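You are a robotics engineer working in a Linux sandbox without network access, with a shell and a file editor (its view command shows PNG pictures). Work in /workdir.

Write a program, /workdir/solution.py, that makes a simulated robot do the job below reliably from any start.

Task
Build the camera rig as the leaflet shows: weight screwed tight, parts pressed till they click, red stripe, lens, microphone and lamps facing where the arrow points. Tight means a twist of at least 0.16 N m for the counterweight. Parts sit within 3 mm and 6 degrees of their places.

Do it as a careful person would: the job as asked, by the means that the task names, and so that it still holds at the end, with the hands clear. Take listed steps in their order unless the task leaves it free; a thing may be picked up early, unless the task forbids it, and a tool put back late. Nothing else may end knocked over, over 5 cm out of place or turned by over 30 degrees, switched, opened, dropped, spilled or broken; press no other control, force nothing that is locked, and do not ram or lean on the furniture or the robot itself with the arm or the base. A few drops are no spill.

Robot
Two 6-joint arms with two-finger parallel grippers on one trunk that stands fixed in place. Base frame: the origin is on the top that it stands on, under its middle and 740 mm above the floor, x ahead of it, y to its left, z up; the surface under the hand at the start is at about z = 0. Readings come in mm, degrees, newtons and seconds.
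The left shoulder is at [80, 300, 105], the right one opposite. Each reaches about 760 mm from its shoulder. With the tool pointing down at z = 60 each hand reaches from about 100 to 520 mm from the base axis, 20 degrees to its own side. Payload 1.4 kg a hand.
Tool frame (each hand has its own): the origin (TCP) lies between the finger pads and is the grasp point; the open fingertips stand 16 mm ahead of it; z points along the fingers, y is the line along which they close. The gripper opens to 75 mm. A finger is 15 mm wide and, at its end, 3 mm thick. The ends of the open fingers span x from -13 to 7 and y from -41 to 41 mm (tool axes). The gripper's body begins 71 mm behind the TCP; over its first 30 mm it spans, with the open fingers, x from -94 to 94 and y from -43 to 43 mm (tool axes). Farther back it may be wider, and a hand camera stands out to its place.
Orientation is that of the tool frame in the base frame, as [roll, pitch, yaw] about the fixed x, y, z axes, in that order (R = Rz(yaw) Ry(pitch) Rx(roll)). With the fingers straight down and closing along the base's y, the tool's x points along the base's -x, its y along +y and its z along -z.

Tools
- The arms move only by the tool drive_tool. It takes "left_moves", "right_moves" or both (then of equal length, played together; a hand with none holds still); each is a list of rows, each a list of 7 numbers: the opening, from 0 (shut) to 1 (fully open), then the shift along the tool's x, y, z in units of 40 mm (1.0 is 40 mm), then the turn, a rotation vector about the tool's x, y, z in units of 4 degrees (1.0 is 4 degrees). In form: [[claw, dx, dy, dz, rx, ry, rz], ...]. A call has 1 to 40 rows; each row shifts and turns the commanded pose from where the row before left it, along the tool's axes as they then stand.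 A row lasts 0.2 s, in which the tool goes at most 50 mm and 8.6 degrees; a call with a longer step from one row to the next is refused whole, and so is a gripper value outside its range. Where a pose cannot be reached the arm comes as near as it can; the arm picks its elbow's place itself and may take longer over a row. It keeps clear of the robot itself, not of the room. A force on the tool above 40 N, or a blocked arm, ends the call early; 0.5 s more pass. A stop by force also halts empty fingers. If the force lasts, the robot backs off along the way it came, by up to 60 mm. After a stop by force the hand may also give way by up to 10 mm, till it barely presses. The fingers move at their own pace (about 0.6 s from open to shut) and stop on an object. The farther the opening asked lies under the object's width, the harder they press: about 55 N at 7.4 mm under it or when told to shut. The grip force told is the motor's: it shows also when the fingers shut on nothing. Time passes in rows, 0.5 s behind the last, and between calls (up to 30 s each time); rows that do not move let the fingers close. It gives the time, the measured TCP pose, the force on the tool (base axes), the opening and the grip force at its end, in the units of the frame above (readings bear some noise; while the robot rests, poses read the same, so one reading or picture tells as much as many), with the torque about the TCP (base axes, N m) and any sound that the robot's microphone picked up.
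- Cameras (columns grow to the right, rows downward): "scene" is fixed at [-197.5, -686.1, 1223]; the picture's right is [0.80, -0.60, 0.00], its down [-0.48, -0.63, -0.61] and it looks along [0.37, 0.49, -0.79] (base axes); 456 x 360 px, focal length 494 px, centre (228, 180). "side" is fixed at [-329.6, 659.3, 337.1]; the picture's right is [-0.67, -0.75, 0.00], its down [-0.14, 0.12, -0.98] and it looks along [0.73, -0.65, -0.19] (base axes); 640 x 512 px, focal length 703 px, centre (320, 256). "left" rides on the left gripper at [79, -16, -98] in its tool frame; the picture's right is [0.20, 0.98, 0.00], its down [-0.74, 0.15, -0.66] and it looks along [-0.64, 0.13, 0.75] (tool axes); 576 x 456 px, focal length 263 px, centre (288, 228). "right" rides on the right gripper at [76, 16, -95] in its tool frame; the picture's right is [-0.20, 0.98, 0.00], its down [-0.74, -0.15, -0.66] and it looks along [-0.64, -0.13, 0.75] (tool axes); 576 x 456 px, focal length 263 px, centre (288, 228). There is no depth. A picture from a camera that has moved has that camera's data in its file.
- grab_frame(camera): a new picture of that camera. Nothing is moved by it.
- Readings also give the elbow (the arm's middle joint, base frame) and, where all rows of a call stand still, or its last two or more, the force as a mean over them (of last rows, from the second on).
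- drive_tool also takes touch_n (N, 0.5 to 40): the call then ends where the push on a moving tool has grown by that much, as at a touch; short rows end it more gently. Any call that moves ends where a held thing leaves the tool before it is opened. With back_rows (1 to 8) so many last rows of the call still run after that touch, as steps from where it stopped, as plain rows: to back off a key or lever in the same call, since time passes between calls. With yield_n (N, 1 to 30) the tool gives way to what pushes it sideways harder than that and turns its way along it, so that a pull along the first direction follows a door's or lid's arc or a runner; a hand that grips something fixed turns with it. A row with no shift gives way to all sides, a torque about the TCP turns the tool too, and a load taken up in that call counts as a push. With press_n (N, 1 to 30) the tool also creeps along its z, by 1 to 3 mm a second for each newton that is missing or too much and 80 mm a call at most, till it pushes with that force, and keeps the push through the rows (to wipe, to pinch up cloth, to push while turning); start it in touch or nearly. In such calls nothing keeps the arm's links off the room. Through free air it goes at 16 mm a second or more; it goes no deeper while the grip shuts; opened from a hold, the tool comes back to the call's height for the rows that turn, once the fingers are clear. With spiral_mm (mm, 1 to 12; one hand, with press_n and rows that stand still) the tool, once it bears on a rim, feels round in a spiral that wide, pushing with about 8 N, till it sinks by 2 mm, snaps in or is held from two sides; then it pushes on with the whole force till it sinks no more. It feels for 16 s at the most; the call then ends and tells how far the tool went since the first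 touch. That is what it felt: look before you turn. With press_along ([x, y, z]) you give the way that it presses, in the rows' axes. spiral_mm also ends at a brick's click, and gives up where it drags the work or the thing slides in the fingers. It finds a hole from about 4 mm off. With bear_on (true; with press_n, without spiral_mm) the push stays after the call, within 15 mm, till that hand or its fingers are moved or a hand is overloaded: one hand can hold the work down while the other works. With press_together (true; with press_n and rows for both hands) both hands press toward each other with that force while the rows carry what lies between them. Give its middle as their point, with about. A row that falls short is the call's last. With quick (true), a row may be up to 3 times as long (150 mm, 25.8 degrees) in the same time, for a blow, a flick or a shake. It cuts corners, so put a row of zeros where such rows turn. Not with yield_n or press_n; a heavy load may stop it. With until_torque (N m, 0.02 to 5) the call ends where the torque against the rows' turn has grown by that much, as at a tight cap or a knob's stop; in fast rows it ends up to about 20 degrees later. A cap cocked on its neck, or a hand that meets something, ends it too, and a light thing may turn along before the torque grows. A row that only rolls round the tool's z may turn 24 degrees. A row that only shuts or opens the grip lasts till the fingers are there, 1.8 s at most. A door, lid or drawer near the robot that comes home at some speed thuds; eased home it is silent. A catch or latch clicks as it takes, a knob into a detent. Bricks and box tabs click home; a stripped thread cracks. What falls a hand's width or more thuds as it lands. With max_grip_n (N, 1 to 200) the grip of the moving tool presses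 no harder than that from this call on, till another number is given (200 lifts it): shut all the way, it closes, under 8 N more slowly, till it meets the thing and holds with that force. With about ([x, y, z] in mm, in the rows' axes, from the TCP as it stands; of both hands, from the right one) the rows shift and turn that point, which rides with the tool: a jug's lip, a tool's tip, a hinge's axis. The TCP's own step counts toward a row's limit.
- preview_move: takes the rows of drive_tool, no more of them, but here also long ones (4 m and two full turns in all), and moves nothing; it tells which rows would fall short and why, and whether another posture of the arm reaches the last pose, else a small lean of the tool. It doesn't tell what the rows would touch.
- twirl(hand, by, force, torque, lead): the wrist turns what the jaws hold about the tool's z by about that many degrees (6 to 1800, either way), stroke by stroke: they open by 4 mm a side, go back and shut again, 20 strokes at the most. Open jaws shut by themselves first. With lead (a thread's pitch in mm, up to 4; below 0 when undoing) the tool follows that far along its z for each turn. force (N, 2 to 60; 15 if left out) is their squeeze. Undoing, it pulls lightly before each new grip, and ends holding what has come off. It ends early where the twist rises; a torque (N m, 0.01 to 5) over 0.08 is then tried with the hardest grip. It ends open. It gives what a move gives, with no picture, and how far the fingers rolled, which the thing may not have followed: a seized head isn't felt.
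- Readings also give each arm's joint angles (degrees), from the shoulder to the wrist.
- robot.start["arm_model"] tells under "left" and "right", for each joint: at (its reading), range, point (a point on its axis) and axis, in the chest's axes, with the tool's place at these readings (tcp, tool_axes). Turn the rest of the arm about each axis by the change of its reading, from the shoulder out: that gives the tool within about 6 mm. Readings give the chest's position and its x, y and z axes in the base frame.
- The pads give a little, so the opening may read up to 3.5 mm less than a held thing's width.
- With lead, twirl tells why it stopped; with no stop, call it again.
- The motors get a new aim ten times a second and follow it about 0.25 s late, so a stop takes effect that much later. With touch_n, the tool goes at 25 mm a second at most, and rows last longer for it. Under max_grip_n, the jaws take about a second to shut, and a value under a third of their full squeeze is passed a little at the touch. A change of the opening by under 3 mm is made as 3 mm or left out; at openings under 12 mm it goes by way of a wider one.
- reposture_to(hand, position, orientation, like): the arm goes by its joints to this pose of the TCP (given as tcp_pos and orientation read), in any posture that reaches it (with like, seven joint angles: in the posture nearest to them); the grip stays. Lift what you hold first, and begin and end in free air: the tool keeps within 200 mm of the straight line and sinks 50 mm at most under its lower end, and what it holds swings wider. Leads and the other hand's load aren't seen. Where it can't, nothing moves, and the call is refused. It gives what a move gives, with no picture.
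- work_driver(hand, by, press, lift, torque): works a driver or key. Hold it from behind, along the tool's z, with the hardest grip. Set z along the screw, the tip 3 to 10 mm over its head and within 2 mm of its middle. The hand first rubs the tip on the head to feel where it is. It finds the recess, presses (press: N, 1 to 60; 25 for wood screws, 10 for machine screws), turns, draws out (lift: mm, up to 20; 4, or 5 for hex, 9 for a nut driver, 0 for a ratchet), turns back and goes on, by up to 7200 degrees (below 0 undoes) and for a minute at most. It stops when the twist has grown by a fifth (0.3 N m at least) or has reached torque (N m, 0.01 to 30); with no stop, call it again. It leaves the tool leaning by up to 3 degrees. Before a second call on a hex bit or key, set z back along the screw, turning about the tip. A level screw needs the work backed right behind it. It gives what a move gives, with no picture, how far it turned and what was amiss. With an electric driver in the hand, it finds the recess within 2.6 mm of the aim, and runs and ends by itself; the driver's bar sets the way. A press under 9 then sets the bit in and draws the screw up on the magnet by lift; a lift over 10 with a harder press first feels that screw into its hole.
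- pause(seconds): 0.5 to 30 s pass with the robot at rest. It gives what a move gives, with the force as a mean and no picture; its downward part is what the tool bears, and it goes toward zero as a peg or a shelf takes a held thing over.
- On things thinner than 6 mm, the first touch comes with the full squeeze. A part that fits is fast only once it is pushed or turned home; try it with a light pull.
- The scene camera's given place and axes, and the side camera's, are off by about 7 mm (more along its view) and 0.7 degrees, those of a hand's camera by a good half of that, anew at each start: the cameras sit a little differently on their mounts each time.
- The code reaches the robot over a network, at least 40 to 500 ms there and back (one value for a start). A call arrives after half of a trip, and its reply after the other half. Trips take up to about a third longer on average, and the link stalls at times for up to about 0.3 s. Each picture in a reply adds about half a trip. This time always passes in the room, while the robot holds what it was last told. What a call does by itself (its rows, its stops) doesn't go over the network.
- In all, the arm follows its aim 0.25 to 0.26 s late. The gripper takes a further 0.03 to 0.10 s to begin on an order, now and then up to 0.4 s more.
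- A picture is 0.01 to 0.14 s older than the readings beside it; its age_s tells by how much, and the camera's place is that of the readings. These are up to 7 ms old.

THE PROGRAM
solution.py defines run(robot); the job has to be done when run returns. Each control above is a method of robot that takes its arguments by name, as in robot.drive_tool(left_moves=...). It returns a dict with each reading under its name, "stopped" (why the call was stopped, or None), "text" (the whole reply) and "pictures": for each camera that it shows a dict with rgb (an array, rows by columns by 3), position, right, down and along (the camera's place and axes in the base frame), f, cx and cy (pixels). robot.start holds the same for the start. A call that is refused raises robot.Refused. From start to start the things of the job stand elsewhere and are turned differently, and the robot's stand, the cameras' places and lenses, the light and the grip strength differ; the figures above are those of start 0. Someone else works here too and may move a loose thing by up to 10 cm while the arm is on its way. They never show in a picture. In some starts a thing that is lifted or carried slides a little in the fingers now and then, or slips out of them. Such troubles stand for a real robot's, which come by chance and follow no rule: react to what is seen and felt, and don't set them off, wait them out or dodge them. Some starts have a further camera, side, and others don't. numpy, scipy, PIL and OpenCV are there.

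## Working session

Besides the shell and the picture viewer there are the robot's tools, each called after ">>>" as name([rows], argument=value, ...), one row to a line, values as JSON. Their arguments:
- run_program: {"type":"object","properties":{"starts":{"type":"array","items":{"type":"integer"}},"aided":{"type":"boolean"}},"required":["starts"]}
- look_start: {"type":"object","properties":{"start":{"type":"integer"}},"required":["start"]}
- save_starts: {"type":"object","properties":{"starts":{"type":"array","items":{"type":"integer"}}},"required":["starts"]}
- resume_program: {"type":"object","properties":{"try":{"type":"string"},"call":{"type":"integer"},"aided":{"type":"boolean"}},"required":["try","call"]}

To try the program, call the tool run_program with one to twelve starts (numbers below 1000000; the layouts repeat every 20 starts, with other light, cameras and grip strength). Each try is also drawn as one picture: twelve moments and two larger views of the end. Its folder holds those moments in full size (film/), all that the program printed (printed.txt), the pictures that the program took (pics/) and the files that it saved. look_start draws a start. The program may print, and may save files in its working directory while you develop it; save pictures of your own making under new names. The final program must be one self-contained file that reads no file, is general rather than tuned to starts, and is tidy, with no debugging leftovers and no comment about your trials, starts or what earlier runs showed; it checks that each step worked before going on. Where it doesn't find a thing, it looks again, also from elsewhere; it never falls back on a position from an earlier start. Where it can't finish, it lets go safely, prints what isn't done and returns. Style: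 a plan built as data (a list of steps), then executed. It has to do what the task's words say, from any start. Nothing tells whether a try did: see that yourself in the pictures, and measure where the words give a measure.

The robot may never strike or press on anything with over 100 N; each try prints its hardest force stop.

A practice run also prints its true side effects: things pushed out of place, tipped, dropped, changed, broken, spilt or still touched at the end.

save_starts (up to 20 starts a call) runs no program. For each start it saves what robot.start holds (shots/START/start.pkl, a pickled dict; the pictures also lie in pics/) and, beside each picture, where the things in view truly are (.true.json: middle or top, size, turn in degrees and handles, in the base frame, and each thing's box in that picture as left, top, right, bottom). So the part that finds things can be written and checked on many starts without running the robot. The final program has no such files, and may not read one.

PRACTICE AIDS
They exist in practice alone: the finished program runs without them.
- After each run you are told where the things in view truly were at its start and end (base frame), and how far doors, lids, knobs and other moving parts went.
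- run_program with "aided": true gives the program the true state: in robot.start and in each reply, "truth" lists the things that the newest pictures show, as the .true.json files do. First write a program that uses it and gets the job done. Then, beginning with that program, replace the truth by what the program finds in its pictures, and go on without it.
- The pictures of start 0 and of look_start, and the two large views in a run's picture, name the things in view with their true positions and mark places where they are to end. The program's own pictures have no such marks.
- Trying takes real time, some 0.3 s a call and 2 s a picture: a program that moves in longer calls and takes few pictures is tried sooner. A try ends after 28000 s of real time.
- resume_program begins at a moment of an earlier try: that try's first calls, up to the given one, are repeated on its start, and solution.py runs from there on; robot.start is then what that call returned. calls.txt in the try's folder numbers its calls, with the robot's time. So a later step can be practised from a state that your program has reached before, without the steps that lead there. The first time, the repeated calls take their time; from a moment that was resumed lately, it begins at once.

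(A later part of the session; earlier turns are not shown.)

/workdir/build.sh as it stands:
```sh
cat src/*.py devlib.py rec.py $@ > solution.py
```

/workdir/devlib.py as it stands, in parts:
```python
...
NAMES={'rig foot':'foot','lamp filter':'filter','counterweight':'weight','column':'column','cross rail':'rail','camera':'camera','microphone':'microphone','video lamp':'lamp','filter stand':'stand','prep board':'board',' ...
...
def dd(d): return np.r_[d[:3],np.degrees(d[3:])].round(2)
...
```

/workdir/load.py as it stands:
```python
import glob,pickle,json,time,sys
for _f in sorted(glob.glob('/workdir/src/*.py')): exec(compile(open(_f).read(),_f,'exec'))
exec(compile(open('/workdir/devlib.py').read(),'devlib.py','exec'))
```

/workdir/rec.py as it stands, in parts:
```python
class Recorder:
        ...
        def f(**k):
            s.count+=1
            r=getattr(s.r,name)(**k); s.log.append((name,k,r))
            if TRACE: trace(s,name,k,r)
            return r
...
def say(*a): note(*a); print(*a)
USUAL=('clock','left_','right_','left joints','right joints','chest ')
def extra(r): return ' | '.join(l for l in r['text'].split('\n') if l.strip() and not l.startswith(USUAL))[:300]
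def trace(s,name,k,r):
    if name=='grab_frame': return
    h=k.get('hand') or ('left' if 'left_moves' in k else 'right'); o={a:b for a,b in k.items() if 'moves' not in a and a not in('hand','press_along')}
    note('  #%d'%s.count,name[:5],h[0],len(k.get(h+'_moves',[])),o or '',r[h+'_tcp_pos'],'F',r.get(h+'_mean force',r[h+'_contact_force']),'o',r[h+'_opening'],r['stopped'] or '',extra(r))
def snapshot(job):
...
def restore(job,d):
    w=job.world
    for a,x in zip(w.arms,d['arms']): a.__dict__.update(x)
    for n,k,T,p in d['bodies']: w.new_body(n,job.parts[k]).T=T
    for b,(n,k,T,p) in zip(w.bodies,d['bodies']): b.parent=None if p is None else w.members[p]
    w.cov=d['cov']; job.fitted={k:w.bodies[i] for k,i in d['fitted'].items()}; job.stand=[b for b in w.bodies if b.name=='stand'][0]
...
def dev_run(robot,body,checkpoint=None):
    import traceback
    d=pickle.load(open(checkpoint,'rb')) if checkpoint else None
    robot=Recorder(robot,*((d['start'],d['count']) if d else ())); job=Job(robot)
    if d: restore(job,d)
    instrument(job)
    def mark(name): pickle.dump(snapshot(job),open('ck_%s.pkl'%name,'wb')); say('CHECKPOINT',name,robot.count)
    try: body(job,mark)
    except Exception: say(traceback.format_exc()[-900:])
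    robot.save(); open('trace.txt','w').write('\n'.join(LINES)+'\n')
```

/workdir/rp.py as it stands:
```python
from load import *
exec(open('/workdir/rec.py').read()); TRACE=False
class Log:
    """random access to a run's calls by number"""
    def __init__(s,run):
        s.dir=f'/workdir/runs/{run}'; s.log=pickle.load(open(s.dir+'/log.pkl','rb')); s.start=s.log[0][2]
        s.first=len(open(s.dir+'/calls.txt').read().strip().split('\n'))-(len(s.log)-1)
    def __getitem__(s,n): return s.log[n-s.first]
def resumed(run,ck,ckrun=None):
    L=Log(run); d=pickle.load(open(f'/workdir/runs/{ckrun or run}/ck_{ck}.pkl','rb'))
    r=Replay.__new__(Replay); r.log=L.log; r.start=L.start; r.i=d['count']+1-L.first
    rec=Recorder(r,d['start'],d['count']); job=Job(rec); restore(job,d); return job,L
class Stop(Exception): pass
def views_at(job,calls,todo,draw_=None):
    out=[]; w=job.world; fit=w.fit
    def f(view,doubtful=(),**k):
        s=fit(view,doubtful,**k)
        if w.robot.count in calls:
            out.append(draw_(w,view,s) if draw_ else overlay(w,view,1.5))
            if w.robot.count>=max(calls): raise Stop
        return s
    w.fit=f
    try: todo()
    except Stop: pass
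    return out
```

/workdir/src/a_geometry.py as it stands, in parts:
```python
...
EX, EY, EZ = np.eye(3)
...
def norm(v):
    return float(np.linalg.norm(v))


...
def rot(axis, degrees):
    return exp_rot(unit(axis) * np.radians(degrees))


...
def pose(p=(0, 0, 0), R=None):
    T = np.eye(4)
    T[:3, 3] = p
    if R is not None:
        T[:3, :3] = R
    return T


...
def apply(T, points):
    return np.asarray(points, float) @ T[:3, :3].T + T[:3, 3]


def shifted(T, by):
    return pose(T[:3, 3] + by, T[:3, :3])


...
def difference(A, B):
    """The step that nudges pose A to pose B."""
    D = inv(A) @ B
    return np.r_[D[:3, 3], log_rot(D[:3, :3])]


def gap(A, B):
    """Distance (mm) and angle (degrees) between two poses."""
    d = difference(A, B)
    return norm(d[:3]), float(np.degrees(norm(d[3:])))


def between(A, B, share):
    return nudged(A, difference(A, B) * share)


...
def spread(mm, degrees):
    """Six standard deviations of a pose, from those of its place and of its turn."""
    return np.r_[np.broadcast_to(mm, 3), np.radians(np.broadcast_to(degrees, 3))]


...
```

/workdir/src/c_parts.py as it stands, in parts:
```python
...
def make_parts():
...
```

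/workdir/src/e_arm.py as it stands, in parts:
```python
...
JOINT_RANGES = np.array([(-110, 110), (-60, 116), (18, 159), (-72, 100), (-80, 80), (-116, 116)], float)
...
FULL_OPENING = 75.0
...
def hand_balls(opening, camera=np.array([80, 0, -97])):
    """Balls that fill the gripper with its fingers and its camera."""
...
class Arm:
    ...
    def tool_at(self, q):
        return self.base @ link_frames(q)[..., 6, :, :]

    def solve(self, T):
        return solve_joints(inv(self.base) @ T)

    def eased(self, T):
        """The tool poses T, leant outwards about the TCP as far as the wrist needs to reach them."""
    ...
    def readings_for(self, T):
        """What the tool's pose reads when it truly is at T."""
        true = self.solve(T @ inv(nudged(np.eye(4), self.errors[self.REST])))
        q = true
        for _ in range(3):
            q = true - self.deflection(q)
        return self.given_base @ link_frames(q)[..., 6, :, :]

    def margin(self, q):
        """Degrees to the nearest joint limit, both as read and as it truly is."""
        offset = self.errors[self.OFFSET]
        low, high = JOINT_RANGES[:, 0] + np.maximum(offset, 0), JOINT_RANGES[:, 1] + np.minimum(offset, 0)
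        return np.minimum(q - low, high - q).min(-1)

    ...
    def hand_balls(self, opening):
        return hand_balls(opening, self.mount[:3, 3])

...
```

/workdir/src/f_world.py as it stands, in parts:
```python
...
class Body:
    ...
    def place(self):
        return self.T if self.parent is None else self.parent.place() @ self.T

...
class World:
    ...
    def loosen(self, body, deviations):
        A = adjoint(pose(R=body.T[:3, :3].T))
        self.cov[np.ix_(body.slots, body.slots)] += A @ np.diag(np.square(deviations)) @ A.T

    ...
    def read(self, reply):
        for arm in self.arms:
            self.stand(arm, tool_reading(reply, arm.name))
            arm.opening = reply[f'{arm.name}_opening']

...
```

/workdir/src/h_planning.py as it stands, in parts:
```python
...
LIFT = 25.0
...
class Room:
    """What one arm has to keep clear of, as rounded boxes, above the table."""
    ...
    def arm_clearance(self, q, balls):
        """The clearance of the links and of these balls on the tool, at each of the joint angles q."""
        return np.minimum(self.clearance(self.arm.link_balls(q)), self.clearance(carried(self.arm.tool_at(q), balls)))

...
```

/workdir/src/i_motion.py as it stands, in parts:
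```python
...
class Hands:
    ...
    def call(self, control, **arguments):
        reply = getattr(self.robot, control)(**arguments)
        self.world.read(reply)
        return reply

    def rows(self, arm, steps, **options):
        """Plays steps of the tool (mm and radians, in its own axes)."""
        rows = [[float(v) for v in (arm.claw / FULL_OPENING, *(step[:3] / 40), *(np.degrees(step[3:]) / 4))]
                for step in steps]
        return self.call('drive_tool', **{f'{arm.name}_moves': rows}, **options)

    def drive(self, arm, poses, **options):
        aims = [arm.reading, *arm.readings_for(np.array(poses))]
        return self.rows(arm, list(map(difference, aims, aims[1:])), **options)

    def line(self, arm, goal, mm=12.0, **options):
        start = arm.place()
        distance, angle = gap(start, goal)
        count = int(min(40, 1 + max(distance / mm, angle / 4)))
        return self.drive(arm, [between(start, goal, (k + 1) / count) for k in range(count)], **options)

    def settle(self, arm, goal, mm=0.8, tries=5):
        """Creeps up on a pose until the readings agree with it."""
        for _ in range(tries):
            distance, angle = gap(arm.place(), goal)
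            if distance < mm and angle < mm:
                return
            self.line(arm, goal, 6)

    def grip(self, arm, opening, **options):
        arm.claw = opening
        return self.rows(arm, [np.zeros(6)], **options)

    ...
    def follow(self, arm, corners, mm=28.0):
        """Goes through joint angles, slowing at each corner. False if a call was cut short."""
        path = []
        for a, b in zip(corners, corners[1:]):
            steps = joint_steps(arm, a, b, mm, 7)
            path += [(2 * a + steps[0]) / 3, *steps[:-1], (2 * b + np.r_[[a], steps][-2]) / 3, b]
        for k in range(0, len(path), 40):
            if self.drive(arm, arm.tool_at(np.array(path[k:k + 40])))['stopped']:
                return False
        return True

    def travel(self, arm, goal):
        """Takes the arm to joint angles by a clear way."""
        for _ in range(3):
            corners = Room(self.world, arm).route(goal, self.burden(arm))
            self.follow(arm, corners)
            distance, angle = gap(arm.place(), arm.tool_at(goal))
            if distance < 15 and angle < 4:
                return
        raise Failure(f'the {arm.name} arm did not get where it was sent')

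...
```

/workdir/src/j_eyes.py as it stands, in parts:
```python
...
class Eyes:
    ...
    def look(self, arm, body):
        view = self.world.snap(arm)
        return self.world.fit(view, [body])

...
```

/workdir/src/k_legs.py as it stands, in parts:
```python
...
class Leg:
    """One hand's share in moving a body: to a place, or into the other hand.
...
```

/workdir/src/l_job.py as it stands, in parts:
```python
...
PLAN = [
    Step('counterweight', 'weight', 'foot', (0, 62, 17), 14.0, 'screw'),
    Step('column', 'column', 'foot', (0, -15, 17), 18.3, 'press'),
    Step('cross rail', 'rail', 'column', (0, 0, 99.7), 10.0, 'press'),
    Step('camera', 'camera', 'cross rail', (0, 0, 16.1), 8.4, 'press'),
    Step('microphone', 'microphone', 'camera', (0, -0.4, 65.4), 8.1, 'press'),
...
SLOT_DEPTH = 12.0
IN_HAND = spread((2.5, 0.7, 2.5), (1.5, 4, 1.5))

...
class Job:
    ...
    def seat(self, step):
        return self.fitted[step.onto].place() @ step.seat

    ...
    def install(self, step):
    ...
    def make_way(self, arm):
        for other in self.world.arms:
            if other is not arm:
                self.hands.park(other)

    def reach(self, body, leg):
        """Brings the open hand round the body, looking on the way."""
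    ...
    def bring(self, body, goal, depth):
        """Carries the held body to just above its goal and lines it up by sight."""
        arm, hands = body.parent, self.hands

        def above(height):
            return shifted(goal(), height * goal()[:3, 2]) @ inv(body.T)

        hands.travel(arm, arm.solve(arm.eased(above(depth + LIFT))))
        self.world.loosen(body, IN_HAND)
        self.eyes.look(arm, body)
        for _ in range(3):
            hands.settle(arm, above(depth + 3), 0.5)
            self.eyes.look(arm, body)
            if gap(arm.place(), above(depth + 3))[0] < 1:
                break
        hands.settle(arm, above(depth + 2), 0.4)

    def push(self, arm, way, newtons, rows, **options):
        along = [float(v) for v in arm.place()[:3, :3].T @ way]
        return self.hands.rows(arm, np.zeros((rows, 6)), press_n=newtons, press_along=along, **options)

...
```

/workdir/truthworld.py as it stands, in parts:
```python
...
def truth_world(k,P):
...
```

View /workdir/v/a.png

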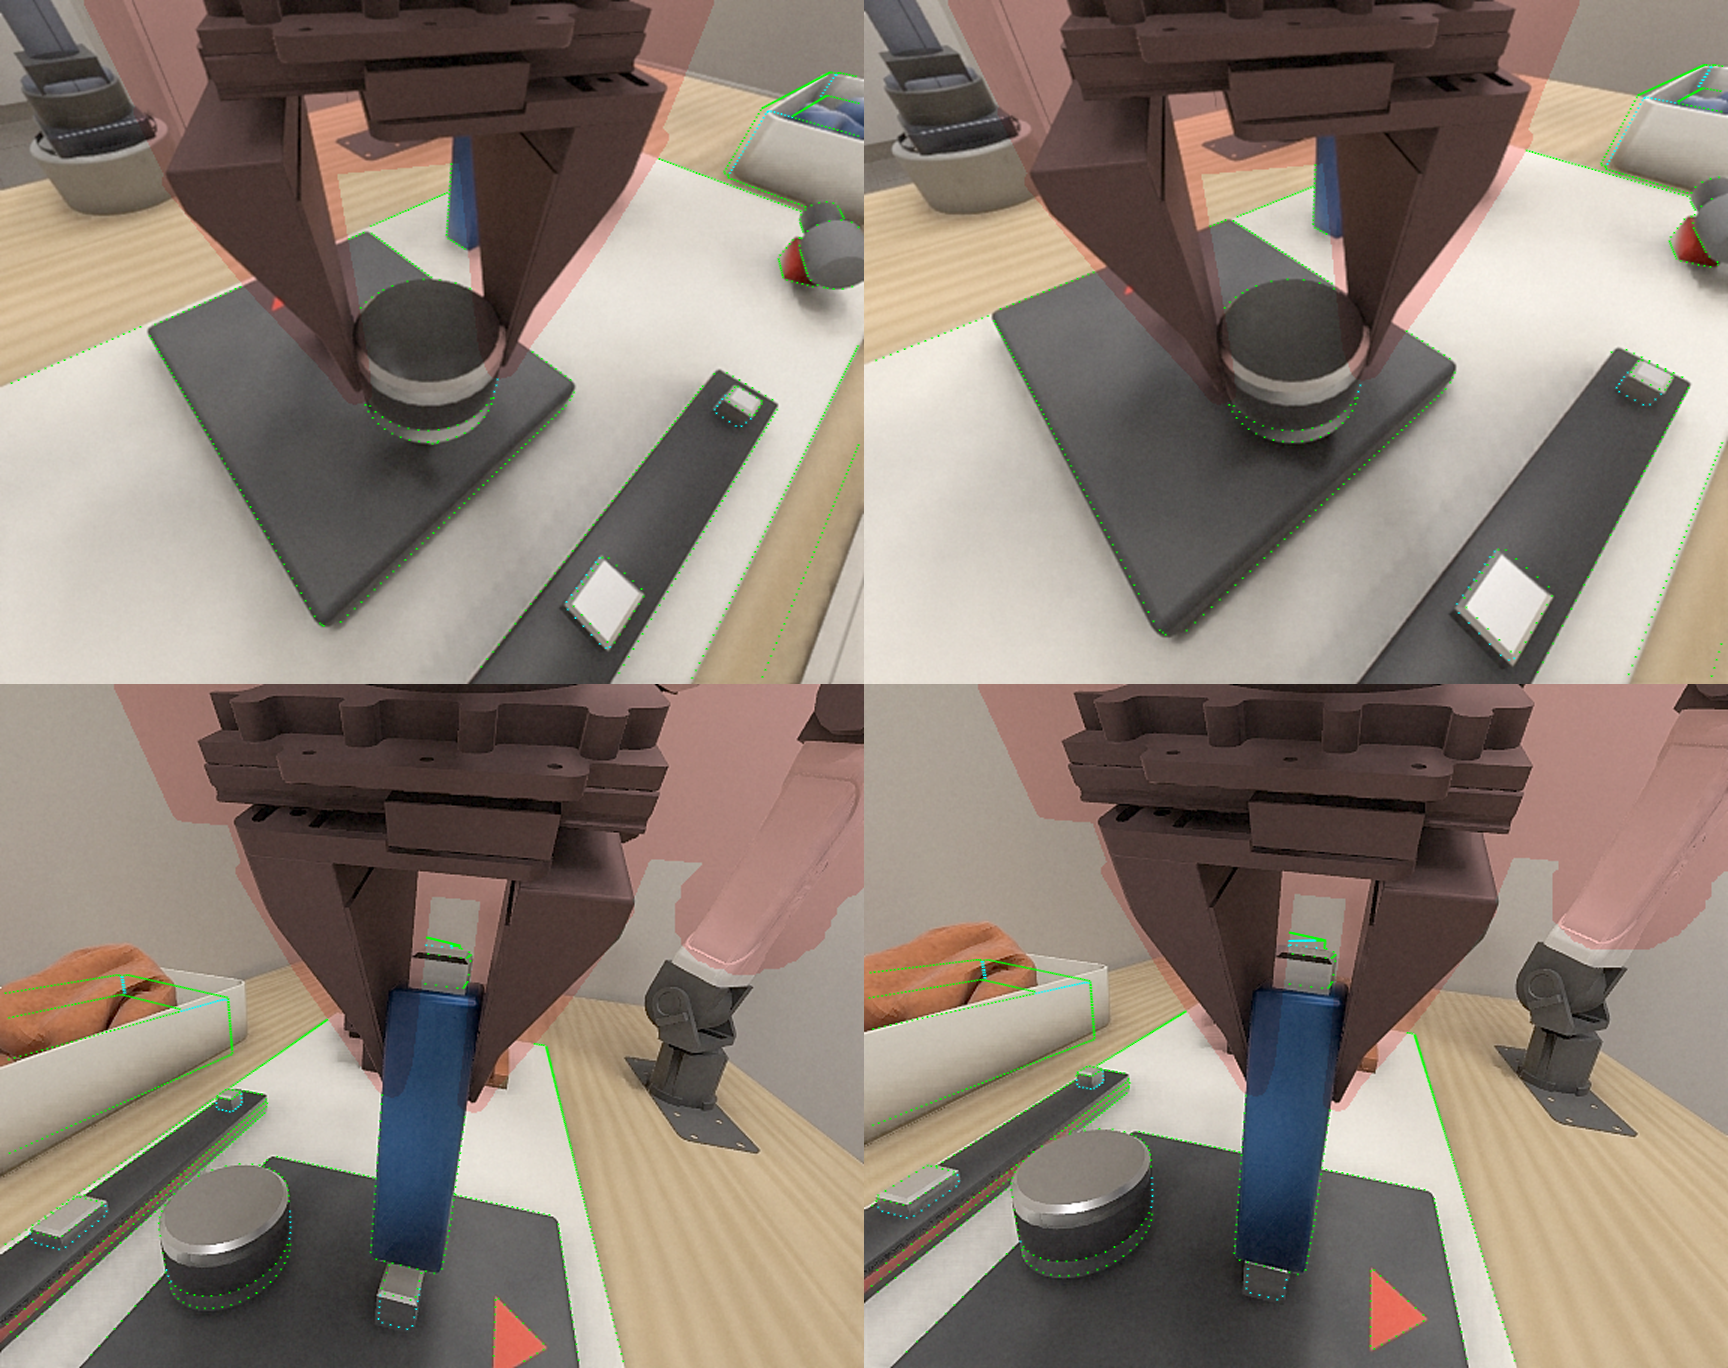

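```bash
cd /workdir && cat runs/009_start1/printed.txt | cut -c1-200; sed -n 85,150p runs/008_start1/trace.txt | grep drive | cut -c1-200 | sed -n 1,28p
```

```text
[-40.  10.  79.  71.  23.  46.]
 (0, 0, 0) 1 moved [ 0.  -0.1  0. ] rot [0. 0. 0.] F [-1.7, 1.5, -0.7]
 (0, 0, 0) 1 moved [0. 0. 0.] rot [0. 0. 0.] F [-2.0, 0.7, -0.7]
 (0, 0, 0) 1 moved [0. 0. 0.] rot [0. 0. 0.] F [-1.5, 1.5, -0.1]
pause [306.3, 45.4, 129.8]
pause [306.4, 45.4, 129.8]
 (0.4, 0, 0) 1 moved [ 0.7  0.4 -0.7] rot [ 0.1 -0.  -0.1] F [-1.6, 0.1, 1.9]
 (0.4, 0, 0) 1 moved [-0.3 -0.7  0.2] rot [-0.   0.   0.2] F [-1.8, 1.3, -0.8]
 (0.4, 0, 0) 1 moved [0. 0. 0.] rot [0. 0. 0.] F [-0.2, 1.3, -1.1]
 (0.4, 0, 0) 1 moved [1.3 0.4 0.1] rot [0. 0. 0.] F [-2.2, 1.1, -0.3]
 (0.4, 0, 0) 1 moved [ 0.  -0.1  0. ] rot [0. 0. 0.] F [-2.5, 1.3, -0.8]
 (0.4, 0, 0) 1 moved [ 0.8 -1.   0. ] rot [-0.1 -0.  -0.1] F [-2.4, 1.5, -1.1]
 (-0.4, 0, 0) 1 moved [0. 0. 0.] rot [0. 0. 0.] F [-1.8, 0.6, -0.7]
 (-0.4, 0, 0) 1 moved [0.  0.  0.1] rot [0. 0. 0.] F [-2.4, 1.3, -0.7]
 (-0.4, 0, 0) 1 moved [-0.8  0.1 -1.1] rot [0.1 0.1 0.1] F [1.5, -1.1, 0.8]
 (-0.4, 0, 0) 1 moved [0. 0. 0.] rot [0. 0. 0.] F [1.5, -0.9, 1.0]
 (-0.4, 0, 0) 1 moved [-0.9  0.2 -0.3] rot [ 0.1 -0.   0. ] F [2.3, -1.7, 0.9]
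 (-0.4, 0, 0) 1 moved [0.1 0.2 0.1] rot [0. 0. 0.] F [0.9, -0.6, -0.7]
 (0, 0, -0.4) 1 moved [ 0.1  0.1 -0.3] rot [0. 0. 0.] F [1.7, -1.9, 0.6]
 (0, 0, -0.4) 1 moved [ 0.   0.3 -0.5] rot [0. 0. 0.] F [2.3, -1.6, 0.2]
 (0, 0, -0.4) 1 moved [0. 0. 0.] rot [0. 0. 0.] F [2.1, -1.1, 0.4]
 (0, 0, -0.4) 1 moved [-0.2  0.4 -0.4] rot [-0.  -0.  -0.1] F [2.7, -1.1, 0.9]
 (0, 0, -0.4) 1 moved [0. 0. 0.] rot [0. 0. 0.] F [2.1, -1.6, 1.4]
 (0, 0, 0) 3 moved [0. 0. 0.] rot [0. 0. 0.] F [2.0, -0.5, 0.6]
 (0, 0, 0) 3 moved [-0.1  0.   0. ] rot [0. 0. 0.] F [1.8, -1.3, 1.0]
 (0, 0, 0) 3 moved [ 0.   0.  -0.1] rot [0. 0. 0.] F [1.8, -0.3, 1.3]
 (0, 0, 0) 3 moved [0. 0. 0.] rot [0. 0. 0.] F [2.0, -1.4, 1.3]
 (0, 0, 10) 4 moved [-0.2 -1.   8.7] rot [-0.1 -0.2  0.2] F [-0.8, 1.1, -1.2]
 (0, 0, -10) 8 moved [-0.1  1.3 -8.9] rot [ 0.1  0.2 -0.2] F [0.5, -0.7, 0.8]
 (0, 0, 10) 4 moved [ 0.4 -0.7  8.6] rot [-0.1 -0.2  0.2] F [-1.4, 1.3, -2.1]
 (0, 0, -10) 8 moved [ 0.1  0.1 -9. ] rot [ 0.   0.1 -0.1] F [1.2, 0.0, 0.7]
 (0, 0, 10) 4 moved [ 0.9 -0.4  8.9] rot [-0.  -0.1  0.1] F [-2.1, 1.9, -2.6]
 (0, 0, -10) 8 moved [-0.7  1.5 -8.8] rot [ 0.2  0.3 -0.1] F [2.2, -1.0, 1.0]
 (0, 0, 10) 4 moved [ 1.  -0.7  8.5] rot [-0.2 -0.2  0. ] F [-0.7, 1.0, -1.9]
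 (0, 0, -10) 2 moved [-0.9  0.8 -9.4] rot [ 0.2  0.2 -0. ] F [2.3, -1.3, 1.4]
 (0, 0, 10) 4 moved [0.5 0.  8.5] rot [-0.1 -0.4  0. ] F [-0.6, -0.5, -2.0]
 (0, 0, -10) 2 moved [-0.1  0.1 -8. ] rot [0.  0.  0.1] F [2.8, -0.7, 2.4]
 (0, 0, 10) 4 moved [ 0.5 -0.7  8.1] rot [-0.2 -0.1  0.1] F [-1.9, 0.9, -1.3]
 (0, 0, -10) 2 moved [ 0.1  0.1 -9.4] rot [ 0.2  0.1 -0.1] F [0.4, -0.9, 1.2]
  #91 drive l 4  [310.7, 39.0, 120.7] F [0.2, -0.1, 0.1] o 25.5  
  #92 drive l 1  [308.1, 39.0, 118.3] F [2.3, -0.8, -0.6] o 25.5  
  #93 drive l 1  [307.4, 38.3, 118.1] F [2.0, -0.6, -0.6] o 25.5  
  #94 drive l 1  [308.6, 38.5, 118.2] F [2.6, -1.5, 1.4] o 25.5  
  #95 drive l 1  [307.2, 37.8, 118.6] F [0.9, -2.0, -2.3] o 25.5  
  #97 drive l 1  [308.7, 39.1, 117.9] F [3.4, -4.1, 0.1] o 25.5  
  #98 drive l 1  [307.7, 39.6, 117.5] F [0.9, -2.2, -0.3] o 25.5  
  #99 drive l 1  [307.2, 38.6, 118.2] F [0.5, -0.1, -2.3] o 25.5  
  #101 drive l 1  [308.5, 38.8, 118.1] F [-2.4, 1.0, -0.9] o 25.5  
  #103 drive l 1  [310.7, 39.6, 117.0] F [-1.7, 1.5, -2.5] o 25.5  
  #104 drive l 1  [308.9, 39.1, 116.7] F [2.2, -1.3, -1.0] o 25.5  
  #105 drive l 1  [309.3, 40.0, 117.4] F [3.1, -2.0, 0.5] o 25.5  
  #106 drive l 1  [308.1, 39.4, 117.2] F [-1.5, 1.1, -1.7] o 25.5  
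  #107 drive l 1  [307.6, 38.9, 116.9] F [-1.0, 1.7, -2.0] o 25.5  
  #108 drive l 6 {'press_n': 6} [307.4, 38.9, 115.5] F [0.37, 1.08, 5.97] o 25.5  
  #109 drive l 6 {'press_n': 26} [310.0, 23.6, 105.8] F [-0.14, 0.61, 16.12] o 25.5  
  #110 drive l 1  [308.1, 34.5, 95.2] F [-0.3, -0.3, 5.1] o 49.4  
  #111 drive l 4  [310.1, 37.7, 118.4] F [0.0, 0.0, -0.4] o 49.4  
  #112 drive l 4  [308.5, 55.0, 151.1] F [4.5, -4.8, 2.1] o 49.4  
  #114 drive l 25  [469.0, 68.3, 75.1] F [-8.8, 2.7, -2.8] o 39.5  
  #116 drive l 3  [469.6, 49.7, 44.7] F [-8.3, 3.0, -1.6] o 39.5  
  #117 drive l 4  [468.1, 39.1, 28.2] F [-1.1, 1.1, 0.7] o 39.5  
  #118 drive l 1  [468.5, 38.7, 27.8] F [-1.6, 1.34, 1.21] o 29.6  
  #119 drive l 4  [466.5, 40.1, 48.8] F [-0.6, 0.5, -3.6] o 29.6  
  #120 drive l 32  [309.3, 34.8, 184.5] F [-1.6, 1.1, -2.3] o 29.6  
  #122 drive l 4  [312.2, 31.4, 165.1] F [0.3, 1.0, -1.1] o 29.6  
  #123 drive l 1  [309.9, 31.7, 163.2] F [2.8, -1.7, -1.3] o 29.6  
  #124 drive l 1  [310.1, 31.5, 164.6] F [2.7, -1.2, -0.7] o 29.6  
```

```bash
cd /workdir && python - <<'E'
import re
s=open('src/i_motion.py').read()
old=s[s.index("    def settle("):s.index("    def grip(")]
new='''    def settle(self, arm, goal, mm=0.8, tries=5, point=(0, 0, 0), slack=EZ):
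        """Creeps up on a pose until a point on the tool reads right; along slack it may be three times as far off."""
        for attempt in range(tries):
            off = apply(goal, point) - apply(arm.place(), point)
            if norm(off - 0.67 * (off @ slack) * slack) < mm and gap(arm.place(), goal)[1] < 1 + mm / 2:
                return
            self.line(arm, between(arm.place(), goal, 0.6 if attempt and norm(off) < 3 else 1), 4)

'''
open('src/i_motion.py','w').write(s.replace(old,new))
s=open('src/l_job.py').read()
old=s[s.index("        hands.travel(arm, arm.solve(arm.eased(above(depth + LIFT))))"):s.index("    def push(")]
new='''        hands.travel(arm, arm.solve(arm.eased(above(depth + LIFT))))
        self.world.loosen(body, spread((0.7, 0.1, 0.7), (0.2, 1.5, 0.2)))
        self.eyes.look(arm, body)
        hands.settle(arm, above(depth + 4), 1.5, 2, body.T[:3, 3])
        self.eyes.look(arm, body)
        hands.settle(arm, above(depth + 2), 0.8, 6, body.T[:3, 3])

'''
s=s.replace(old,new).replace("IN_HAND = spread((2.5, 0.7, 2.5), (1.5, 4, 1.5))","IN_HAND = spread((1.0, 0.5, 1.0), (1, 1, 1))")
open('src/l_job.py','w').write(s)
E
cat > x4.py <<'E'
def press(self, body, step):
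    arm = body.parent
    def h(): return dd(difference(self.seat(step), body.place()))
    say('before', h())
    r = self.push(arm, -EZ, 26, 6, spiral_mm=4)
    say('after', h(), extra(r), [k for k in r if not k.startswith(('left','right'))])
    self.eyes.look(arm, body)
    self.hands.line(arm, shifted(arm.place(), 7*EZ), 3)
Job.press = press
def body(job,mark):
    for i,step in list(enumerate(PLAN))[1:7]:
        say('STEP',step.name); job.install(step); mark(str(i+1))
def run(robot): dev_run(robot,body,'/workdir/runs/008_start1/ck_1.pkl')
E
bash build.sh x4.py
```

```text
(no output)
```

>>> resume_program(try="008_start1", call=80, aided=true)

```text
start 1: the program ran to its end; ended at 197 s after 2 calls; force stops 0; side effects: none; picture: runs/010_start1/film.png
truly, at the start (base frame, mm): rig foot middle [318.0, 30.0, 28.0], turned -90.0 degrees; lamp filter middle [273.0, -260.0, 49.0], turned -90.0 degrees; lamp filter middle [323.0, -260.0, 49.0], turned -90.0 degrees; counterweight middle [297.0, -137.0, 26.0], turned -16.0 degrees; column middle [268.0, 170.0, 65.0], turned -90.0 degrees; cross rail middle [465.0, 30.0, 24.0], turned -90.0 degrees; camera middle [270.0, 262.0, 47.0], turned 16.0 degrees; microphone middle [455.0, 319.0, 33.0], turned 24.0 degrees; video lamp middle [391.0, -220.0, 58.0], turned 176.0 degrees; video lamp middle [438.0, -300.0, 58.0], turned -86.0 degrees; filter stand middle [298.0, -260.0, 18.0], turned -90.0 degrees; green napkin middle [434.0, -478.0, 20.0], its own corners [[363.0, -566.0, 6.0], [509.0, -558.0, 6.0], [512.0, -422.0, 7.0], [354.0, -428.0, 5.0]], 27% lying open; camera rig leaflet middle [627.0, 259.0, 133.0], turned -90.0 degrees; napkin tub middle [433.0, -545.0, 30.0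], turned -90.0 degrees; prep board middle [353.0, 30.0, 5.0], turned -90.0 degrees; towel tub middle [433.0, 575.0, 30.0], turned -90.0 degrees
truly, at the end (base frame, mm): rig foot middle [318.0, 30.0, 28.0], turned -90.0 degrees; lamp filter middle [273.0, -260.0, 49.0], turned -90.0 degrees; lamp filter middle [323.0, -260.0, 49.0], turned -90.0 degrees; counterweight middle [367.0, 43.0, 52.0], turned 7.0 degrees; column middle [268.0, 170.0, 65.0], turned -90.0 degrees; cross rail middle [465.0, 30.0, 24.0], turned -90.0 degrees; camera middle [270.0, 262.0, 47.0], turned 16.0 degrees; microphone middle [455.0, 319.0, 33.0], turned 24.0 degrees; video lamp middle [391.0, -220.0, 58.0], turned 176.0 degrees; video lamp middle [438.0, -300.0, 58.0], turned -86.0 degrees; prep board middle [353.0, 30.0, 5.0], turned -90.0 degrees; filter stand middle [298.0, -260.0, 18.0], turned -90.0 degrees; towel tub middle [433.0, 575.0, 30.0], turned -90.0 degrees; blue tea towel middle [437.0, 577.0, 20.0], its own corners [[512.0, 485.0, 12.0], [474.0, 681.0, 5.0], [358.0, 675.0, 22.0], [354.0, 484.0, 44.0]], 25% lying open; orange t-shirt middle [641.0, -125.0, 40.0], its own corners (two of the hem, then the upper outer ends) [[661.0, -75.0, 5.0], [657.0, -140.0, 6.0], [662.0, -210.0, 5.0], [600.0, -59.0, 5.0]], the middle of its top edge [649.0, -177.0, 52.0], 17% lying open; laundry tub middle [646.0, -125.0, 35.0], turned -90.0 degrees
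STEP column
opped']:
       ~~~~~~~~~~^^^^^^^^^^^^^^^^^^^^^^^^^^^^^^^^^^^^^^^^^^^^
  File "solution.py", line 1412, in drive
    return self.rows(arm, list(map(difference, aims, aims[1:])), **options)
           ~~~~~~~~~^^^^^^^^^^^^^^^^^^^^^^^^^^^^^^^^^^^^^^^^^^^^^^^^^^^^^^^
  File "solution.py", line 1408, in rows
    return self.call('drive_tool', **{f'{arm.name}_moves': rows}, **options)
           ~~~~~~~~~^^^^^^^^^^^^^^^^^^^^^^^^^^^^^^^^^^^^^^^^^^^^^^^^^^^^^^^^
  File "solution.py", line 1400, in call
    reply = getattr(self.robot, control)(**arguments)
  File "solution.py", line 2003, in f
    r=getattr(s.r,name)(**k); s.log.append((name,k,r))
           ~~~~~~~~~~~~^^
Refused: row 1 steps farther than a row can; nothing moved
```

```bash
cd /workdir && head -5 runs/010_start1/trace.txt | cut -c1-200; head -3 runs/010_start1/calls.txt;  grep -n "" runs/008_start1/calls.txt | sed -n 72,82p | cut -c1-200; cat runs/010_start1/calls.txt | sed -n 72,82p | cut -c1-200
```

```text
STEP column
  #81 drive r 40  [347.1, -18.6, 143.1] F [2.1, 2.3, 0.6] o 62.3  right hand out of reach, approached as far as the arm can: row 5 (row 5: joint 6 at its end (1 is at the shoulder); short by 15.0 mm a
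opped']:
       ~~~~~~~~~~^^^^^^^^^^^^^^^^^^^^^^^^^^^^^^^^^^^^^^^^^^^^
  File "solution.py", line 1412, in drive
1 18.8 s drive_tool
2 23.1 s drive_tool
3 26.0 s drive_tool
72:72 167.1 s drive_tool
73:73 168.7 s drive_tool
74:74 172.3 s twirl
75:75 174.5 s twirl
76:76 176.7 s twirl
77:77 177.8 s drive_tool
78:78 179.0 s drive_tool
79:79 180.3 s drive_tool
80:80 180.5 s grab_frame
81:81 191.8 s drive_tool
82:82 192.7 s drive_tool
72 168.4 s drive_tool
73 170.1 s drive_tool
74 172.3 s twirl
75 174.4 s twirl
76 176.6 s twirl
77 177.9 s drive_tool
78 179.2 s drive_tool
79 180.5 s drive_tool
80 180.6 s grab_frame
81 197.1 s drive_tool
```

```bash
cd /workdir && cat truthworld.py | head -30; cat > t19.py <<'E'
from truthworld import *
E
sed -n 1,30p t14.py
```

```text
from load import *
class Fake:
    def __init__(s,k): s.start=pickle.load(open(f'/workdir/shots/{k}/start.pkl','rb'))
def truth_list(k):
    T={}
    for f in glob.glob(f'/workdir/shots/{k}/pics/*.true.json'):
        for t in json.load(open(f))['things']:
            if t['name'] in NAMES: T[t['name']+str(t['centre'])]=t
    return list(T.values())
def truth_world(k,P):
    w=World(Fake(k))
    for t in truth_list(k):
        n=NAMES[t['name']]
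        if n=='tub': part=P['long tub' if t['size'][0]>250 else 'short tub']
        else: part=P[n]
        R=rot(EZ,t['yaw']); mid=part.shape.middle
        if n=='leaflet': mid=np.array((0,96.5,133))
        if t['tilt']>80: R=R@(rot(EX,90) if t['centre'][2]<20 else rot(EY,90))
        T=pose(np.array(t['centre'])-R@mid,R)
        if n=='tub': T[2,3]=0
        if n in('lamp','weight','camera') and 3<t['tilt']<80: T[2,3]=10 if n=='lamp' else T[2,3]
        w.put(w.new_body(n,part),T,FLAT)
    if not any(b.name=='board' for b in w.bodies):
        f=[b for b in w.bodies if b.name=='foot'][0]
        w.put(w.new_body('board',P['board']),pose(f.T[:3,3]+(35,0,-10),rot(EZ,-90)),FLAT)
    return w
from truthworld import *
P=make_parts()
SEATS=[('weight','foot',(0,62,17),14),('column','foot',(0,-15,17),18.3),('rail','column',(0,0,99.7),10),('camera','rail',(0,0,16.1),8.4),('microphone','camera',(0,-.4,65.4),8),('lamp','rail',(115,0,16.1),12),('lamp','rail',(-115,0,16.1),12),('filter','lamp0',(0,-6.7,43.8),44),('filter','lamp1',(0,-6.7,43.8),44)]
only=sys.argv[1]
for k in map(int,sys.argv[2:]):
    w=truth_world(k,P); done={'foot':[b for b in w.bodies if b.name=='foot'][0]}; out=[]; t0=time.time()
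    st=[b for b in w.bodies if b.name=='stand']; site=(done['foot'].place()@pose((0,-15,0)),(-140,-15,0),(140,15,100))
    for n,on,seat,d in SEATS:
        if on not in done: continue
        goal=done[on].place()@pose(seat); cands=[b for b in w.bodies if b.name==n and b not in done.values()]
        if not cands: out.append(n[:4]+':unseen'); continue
        b=min(cands,key=lambda b:norm(b.middle()-goal[:3,3]) if n!='filter' else Mover(w,b,12).leg(Target([goal],d)).cost); s=n[:4]+':'
        wanted=b.part.grasps[:,2,2]<-.999 if n=='weight' else True
        try:
            for i in range(5 if only in('all',n) else 0):
                M=Mover(w,b,12 if n=='filter' else 0); L=M.towards(Target([goal],d,wanted),site,Target([st[0].place()@pose(x) for x in SLOTS],12) if n=='filter' else None)
                tilt=angle_between(L.hold[:3,2],-EZ)
                s+='%s%d/%.0f%s/%.1f>'%(L.arm.name[0],[g for g in dict.fromkeys(b.part.grips)].index(b.part.grips[L.grasp]),tilt,'s' if gap(L.hold,L.take)[1]>1 else '',L.cost)
                if L.last: break
                if L.next: s+='H'+str(M.meeting(L)[:3,3].round().astype(int)); b.parent=L.next.arm; b.T=inv(L.next.hold); continue
                b.T=L.place; b.parent=None; s+=str(L.place[:2,3].round().astype(int))+('' if L.place[2,2]>.9 else 'L')
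        except Failure as e: s+='FAIL'
        b.T=goal; b.parent=None; done[n if n not in('lamp','filter') else n+str(int(n+'0' in done))]=b
        if only in('all',n): out.append(s)
    print(k,'%.0fs'%(time.time()-t0),' '.join(out),flush=True)
```

```bash
cd /workdir && cat > t19.py <<'E'
from truthworld import *
P=make_parts()
for k in range(20):
    w=truth_world(k,P); f=[b for b in w.bodies if b.name=='foot'][0]; p=apply(f.place(),(0,62,17+22)); out=[]
    for a in w.arms:
        for lean in (0,3):
            yaws=np.arange(-180,180,5); T=np.array([pose(p,rot(EZ,y)@rot(EY,180)) for y in yaws])
            q=a.solve(T); lo=JOINT_RANGES[:,0]+3; hi=JOINT_RANGES[:,1]-3; hi[3]+=lean
            ok=((q>lo)&(q<hi)).all(1); out.append(''.join('#' if o else '.' for o in ok[::2]))
    print(k,p.round(),*out)
E
python t19.py
```

```text
0 [380. -70.  50.] ..##...................##........... ..###..................##........... ..........########################.. ..........########################..
1 [380.  30.  50.] ...#######################.......... ...#######################.......... ...........######............######. ...........########.........#######.
2 [384. -53.  50.] ..###.................####.......... ..####...............#####.......... ..........########################.. ..........########################..
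3 [387. -45.  50.] ..####................####.......... ..#####..............#####.......... ..........########################.. ..........########################..
4 [330. -20.  50.] ..#######################........... ..#######################........... ...........########################. ...........########################.
5 [381.  13.  50.] ..########################.......... ..########################.......... ...........########........########. ...........###########..###########.
6 [382.  70.  50.] ...########################......... ...########################......... ............#....................##. ............##...................##.
7 [380.  30.  50.] ...#######################.......... ...#######################.......... ...........######............######. ...........########.........#######.
8 [380. 130.  50.] ....########################........ ....########################........ .................................... ....................................
9 [380.  30.  50.] ...#######################.......... ...#######################.......... ...........######............######. ...........########.........#######.
10 [379.  16.  50.] ..########################.......... ..########################.......... ...........########........########. ...........##########....##########.
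11 [380. -70.  50.] ..##...................##........... ..###..................##........... ..........########################.. ..........########################..
12 [380. -70.  50.] ..##...................##........... ..###..................##........... ..........########################.. ..........########################..
13 [380.  30.  50.] ...#######################.......... ...#######################.......... ...........######............######. ...........########.........#######.
14 [330. -20.  50.] ..#######################........... ..#######################........... ...........########################. ...........########################.
15 [380. -70.  50.] ..##...................##........... ..###..................##........... ..........########################.. ..........########################..
16 [ 380. -170.   50.] .................................... .................................... .........########################... .........########################...
17 [380.  30.  50.] ...#######################.......... ...#######################.......... ...........######............######. ...........########.........#######.
18 [ 387. -168.   50.] .................................... .................................... .........########################... .........########################...
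19 [380. -20.  50.] ..########........########.......... ..#########......#########.......... ...........#######################.. ...........#######################..
```

```bash
cd /workdir && cat > t20.py <<'E'
from rp import *
L=Log('008_start1')
for n in (73,74,77,80,109): 
    r=L[n][2]; print(n,[k for k in r]); print([t for t in r.get('truth') or [] if t['name'] in('counterweight',)])
print(L[109][2]['text'])
print(L[74][2]['text'])
E
python t20.py
```

```text
73 ['stopped', 'text', 'clock', 'left_tcp_pos', 'left_orientation', 'left_contact_force', 'left_mean force', 'left_moment', 'left_opening', 'left_grip_force', 'left_joint angles', 'left_elbow', 'right_tcp_pos', 'right_orientation', 'right_contact_force', 'right_mean force', 'right_moment', 'right_opening', 'right_grip_force', 'right_joint angles', 'right_elbow', "right joints allow a turn about the tool's z of", 'chest position', 'chest axes', 'truth', 'pictures']
[{'name': 'counterweight', 'centre': [378.0, 29.0, 57.0], 'size': [48.0, 48.0, 32.0], 'yaw': 11.0, 'tilt': 4, 'foot_top_z': [39.0, 76.0]}]
74 ['stopped', 'text', 'clock', 'left_tcp_pos', 'left_orientation', 'left_contact_force', 'left_moment', 'left_opening', 'left_grip_force', 'left_joint angles', 'left_elbow', 'right_tcp_pos', 'right_orientation', 'right_contact_force', 'right_moment', 'right_opening', 'right_grip_force', 'right_joint angles', 'right_elbow', 'chest position', 'chest axes', 'fingers rolled', 'strokes', 'truth', 'pictures']
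[{'name': 'counterweight', 'centre': [381.0, 31.0, 56.0], 'size': [48.0, 48.0, 32.0], 'yaw': -19.0, 'tilt': 4, 'foot_top_z': [38.0, 74.0]}]
77 ['stopped', 'text', 'clock', 'left_tcp_pos', 'left_orientation', 'left_contact_force', 'left_mean force', 'left_moment', 'left_opening', 'left_grip_force', 'left_joint angles', 'left_elbow', 'right_tcp_pos', 'right_orientation', 'right_contact_force', 'right_mean force', 'right_moment', 'right_opening', 'right_grip_force', 'right_joint angles', 'right_elbow', "right joints allow a turn about the tool's z of", 'chest position', 'chest axes', 'truth', 'pictures']
[{'name': 'counterweight', 'centre': [380.0, 30.0, 49.0], 'size': [48.0, 48.0, 32.0], 'yaw': -19.0, 'tilt': 0, 'foot_top_z': [33.0, 65.0]}]
80 ['stopped', 'text', 'taken', 'truth', 'pictures']
[{'name': 'counterweight', 'centre': [380.0, 30.0, 49.0], 'size': [48.0, 48.0, 32.0], 'yaw': -19.0, 'tilt': 0, 'foot_top_z': [33.0, 65.0]}]
109 ['stopped', 'text', 'clock', 'left_tcp_pos', 'left_orientation', 'left_contact_force', 'left_mean force', 'left_moment', 'left_opening', 'left_grip_force', 'left_joint angles', 'left_elbow', 'right_tcp_pos', 'right_orientation', 'right_contact_force', 'right_mean force', 'right_moment', 'right_opening', 'right_grip_force', 'right_joint angles', 'right_elbow', "left joints allow a turn about the tool's z of", 'chest position', 'chest axes', 'truth', 'pictures']
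[{'name': 'counterweight', 'centre': [380.0, 30.0, 49.0], 'size': [48.0, 48.0, 32.0], 'yaw': -19.0, 'tilt': 0, 'foot_top_z': [33.0, 65.0]}]
clock: 226.0
left_tcp_pos: [310.0, 23.6, 105.8]
left_orientation: [-177.7, 33.8, 90.1]
left_contact_force: [-0.8, -1.1, 16.0]
left_mean force: [-0.14, 0.61, 16.12]
left_moment: [0.25, 0.04, 0.06]
left_opening: 25.5
left_grip_force: 58.0
left_joint angles: [40.7, 8.8, 0.0, 101.6, 47.8, 63.5, -44.7]
left_elbow: [105.8, 261.1, 366.1]
right_tcp_pos: [234.3, -506.4, 232.8]
right_orientation: [-179.1, 31.6, 133.1]
right_contact_force: [-0.5, -1.3, 0.3]
right_mean force: [0.05, -0.59, 0.38]
right_moment: [0.02, 0.04, 0.04]
right_opening: 62.7
right_grip_force: 0.0
right_joint angles: [-49.8, -15.3, 0.0, 95.5, 68.2, 89.3, -2.5]
right_elbow: [28.0, -261.9, 360.1]
left joints allow a turn about the tool's z of: [70.0, -170.0]
chest position: [-0.2, 0.1, 105.1]
chest axes: [[1.0, 0.0, 0.0001], [0.0, 1.0, 0.0], [-0.0001, 0.0, 1.0]]
clock: 172.3
left_tcp_pos: [229.5, 501.1, 231.7]
left_orientation: [-179.9, 29.9, -129.5]
left_contact_force: [-1.0, -0.2, 0.9]
left_moment: [0.03, 0.03, 0.05]
left_opening: 0.0
left_grip_force: 44.3
left_joint angles: [-49.9, -15.2, 0.0, 95.1, 70.3, 90.2, 0.5]
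left_elbow: [28.0, 262.0, 359.9]
right_tcp_pos: [380.8, 35.5, 69.3]
right_orientation: [179.8, 5.3, -57.0]
right_contact_force: [-5.5, -6.8, -5.4]
right_moment: [0.03, -0.02, 0.02]
right_opening: 47.9
right_grip_force: 19.5
right_joint angles: [49.6, 49.5, 0.0, 46.0, 83.2, 84.9, -73.3]
right_elbow: [202.9, -132.0, 277.0]
chest position: [-0.2, 0.1, 105.1]
chest axes: [[1.0, 0.0, -0.0001], [0.0, 1.0, 0.0], [0.0001, 0.0, 1.0]]
fingers rolled: 30.0
strokes: 1
stopped: the arm has no room for the strokes
```

```bash
cd /workdir && python - <<'E'
s=open('src/i_motion.py').read()
old=s[s.index("    def rows("):s.index("    def line(")]
new='''    def rows(self, arm, steps, **options):
        """Plays steps of the tool (mm and radians, in its own axes), in as many calls as it takes."""
        rows = [[float(v) for v in (arm.claw / FULL_OPENING, *(step[:3] / 40), *(np.degrees(step[3:]) / 4))]
                for step in steps]
        for k in range(0, len(rows), 40):
            reply = self.call('drive_tool', **{f'{arm.name}_moves': rows[k:k + 40]}, **options)
            if reply['stopped'] or 'out of reach' in reply['text']:
                break
        return reply

    def drive(self, arm, poses, **options):
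        aims = [arm.reading]
        for aim in arm.readings_for(np.array(poses)):
            start, count = aims[-1], int(1 + max(np.divide(gap(aims[-1], aim), (45, 8.2))))
            aims += [between(start, aim, (k + 1) / count) for k in range(count)]
        return self.rows(arm, list(map(difference, aims, aims[1:])), **options)

'''
s=s.replace(old,new)
old=s[s.index("        for k in range(0, len(path), 40):"):s.index("    def travel(")]
s=s.replace(old,"        self.drive(arm, arm.tool_at(np.array(path)))\n\n").replace('slowing at each corner. False if a call was cut short.','slowing at each corner.')
open('src/i_motion.py','w').write(s)
s=open('rec.py').read()
s=s.replace("""r['stopped'] or '',extra(r))""","""*(['M',r[h+'_moment']] if o else []),r['stopped'] or '',extra(r),watch(r,h))""")
s=s.replace("def trace(","""WATCH=[]
def watch(r,h):
    out=''
    for n in WATCH:
        c=[t for t in r.get('truth') or [] if NAMES.get(t['name'])==n]
        if c:
            t=min(c,key=lambda t:norm(np.subtract(t['centre'],r[h+'_tcp_pos']))); out+=' {%s %d %d %d y%d t%d}'%(n[:4],*t['centre'],t['yaw'],t['tilt'])
    return out
def trace(""")
s=s.replace("""    if d: restore(job,d)
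""","""    if d: restore(job,d); job.hands.call('pause',seconds=0.5)
""")
s=s.replace("'right joints','chest ')","'right joints','chest ','truth')")
open('rec.py','w').write(s)
E
cat > x4.py <<'E'
def press(self, body, step):
    arm = body.parent
    def h(): return dd(difference(self.seat(step), body.place()))
    say('before', h())
    r = self.push(arm, -EZ, 26, 6, spiral_mm=4)
    say('after', h(), extra(r))
    self.eyes.look(arm, body)
    self.hands.line(arm, shifted(arm.place(), 7*EZ), 3)
Job.press = press
def place(self, body, step):
    arm = body.parent
    self.hands.line(arm, shifted(arm.place(), -7*EZ), 2)
Job.screw = place
def screw(job, body):
    w, hands = job.world, job.hands
    grasp = np.argmin(body.part.grasps[:, 2, 2] + 0.01*body.part.costs); hold = body.part.grasps[grasp]
    turns = np.array([pose(R=rot(EZ, -yaw)) @ hold for yaw in range(0, 720, 5)])
    base = job.seat(PLAN[0]); body.T = pose((0, 62, 23))
    best = None
    for arm in w.arms:
        q = arm.solve(body.place() @ turns)
        ok = (arm.margin(q) > 3) & (Room(w, arm, [body], alone=True).arm_clearance(q, arm.hand_balls(60)) > 4)
        labels, n = ndimage.label(ok)
        for k in range(n):
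            idx = np.flatnonzero(labels == k + 1)
            if best is None or len(idx) > len(best[1]): best = arm, idx
    arm, idx = best; say(arm.name, len(idx)*5)
    job.make_way(arm)
    leg = Leg(0, arm, grasp, np.eye(4), turns[idx[0]])
    job.reach(body, leg)
    P = body.place()
    for stroke in range(14):
        hands.grip(arm, 0)
        P = shifted(P, -0.7*EZ)
        r = hands.drive(arm, P @ turns[idx], until_torque=0.25)
        at = np.argmin([gap(arm.place(), T)[1] for T in P @ turns[idx]])
        say('stroke', stroke, at*5, r['stopped'], r[arm.name+'_moment'], watch(r, arm.name))
        hands.grip(arm, 60)
        if r['stopped']: break
        hands.drive(arm, P @ turns[idx[::-1]])
        hands.settle(arm, P @ turns[idx[0]], 1.5, 2)
    hands.line(arm, shifted(arm.place(), 50*EZ))
    body.T = pose((0, 62, 17)); job.eyes.look(arm, body)
def body(job,mark):
    WATCH[:]=['weight','foot']
    job.install(PLAN[0]); screw(job, job.fitted['counterweight']); mark('1')
    for i,step in list(enumerate(PLAN))[1:4]:
        WATCH[:]=[step.kind,'foot']
        say('STEP',step.name); job.install(step); mark(str(i+1))
def run(robot): dev_run(robot,body,'/workdir/runs/008_start1/ck_0.pkl')
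E
bash build.sh x4.py
```

```text
(no output)
```

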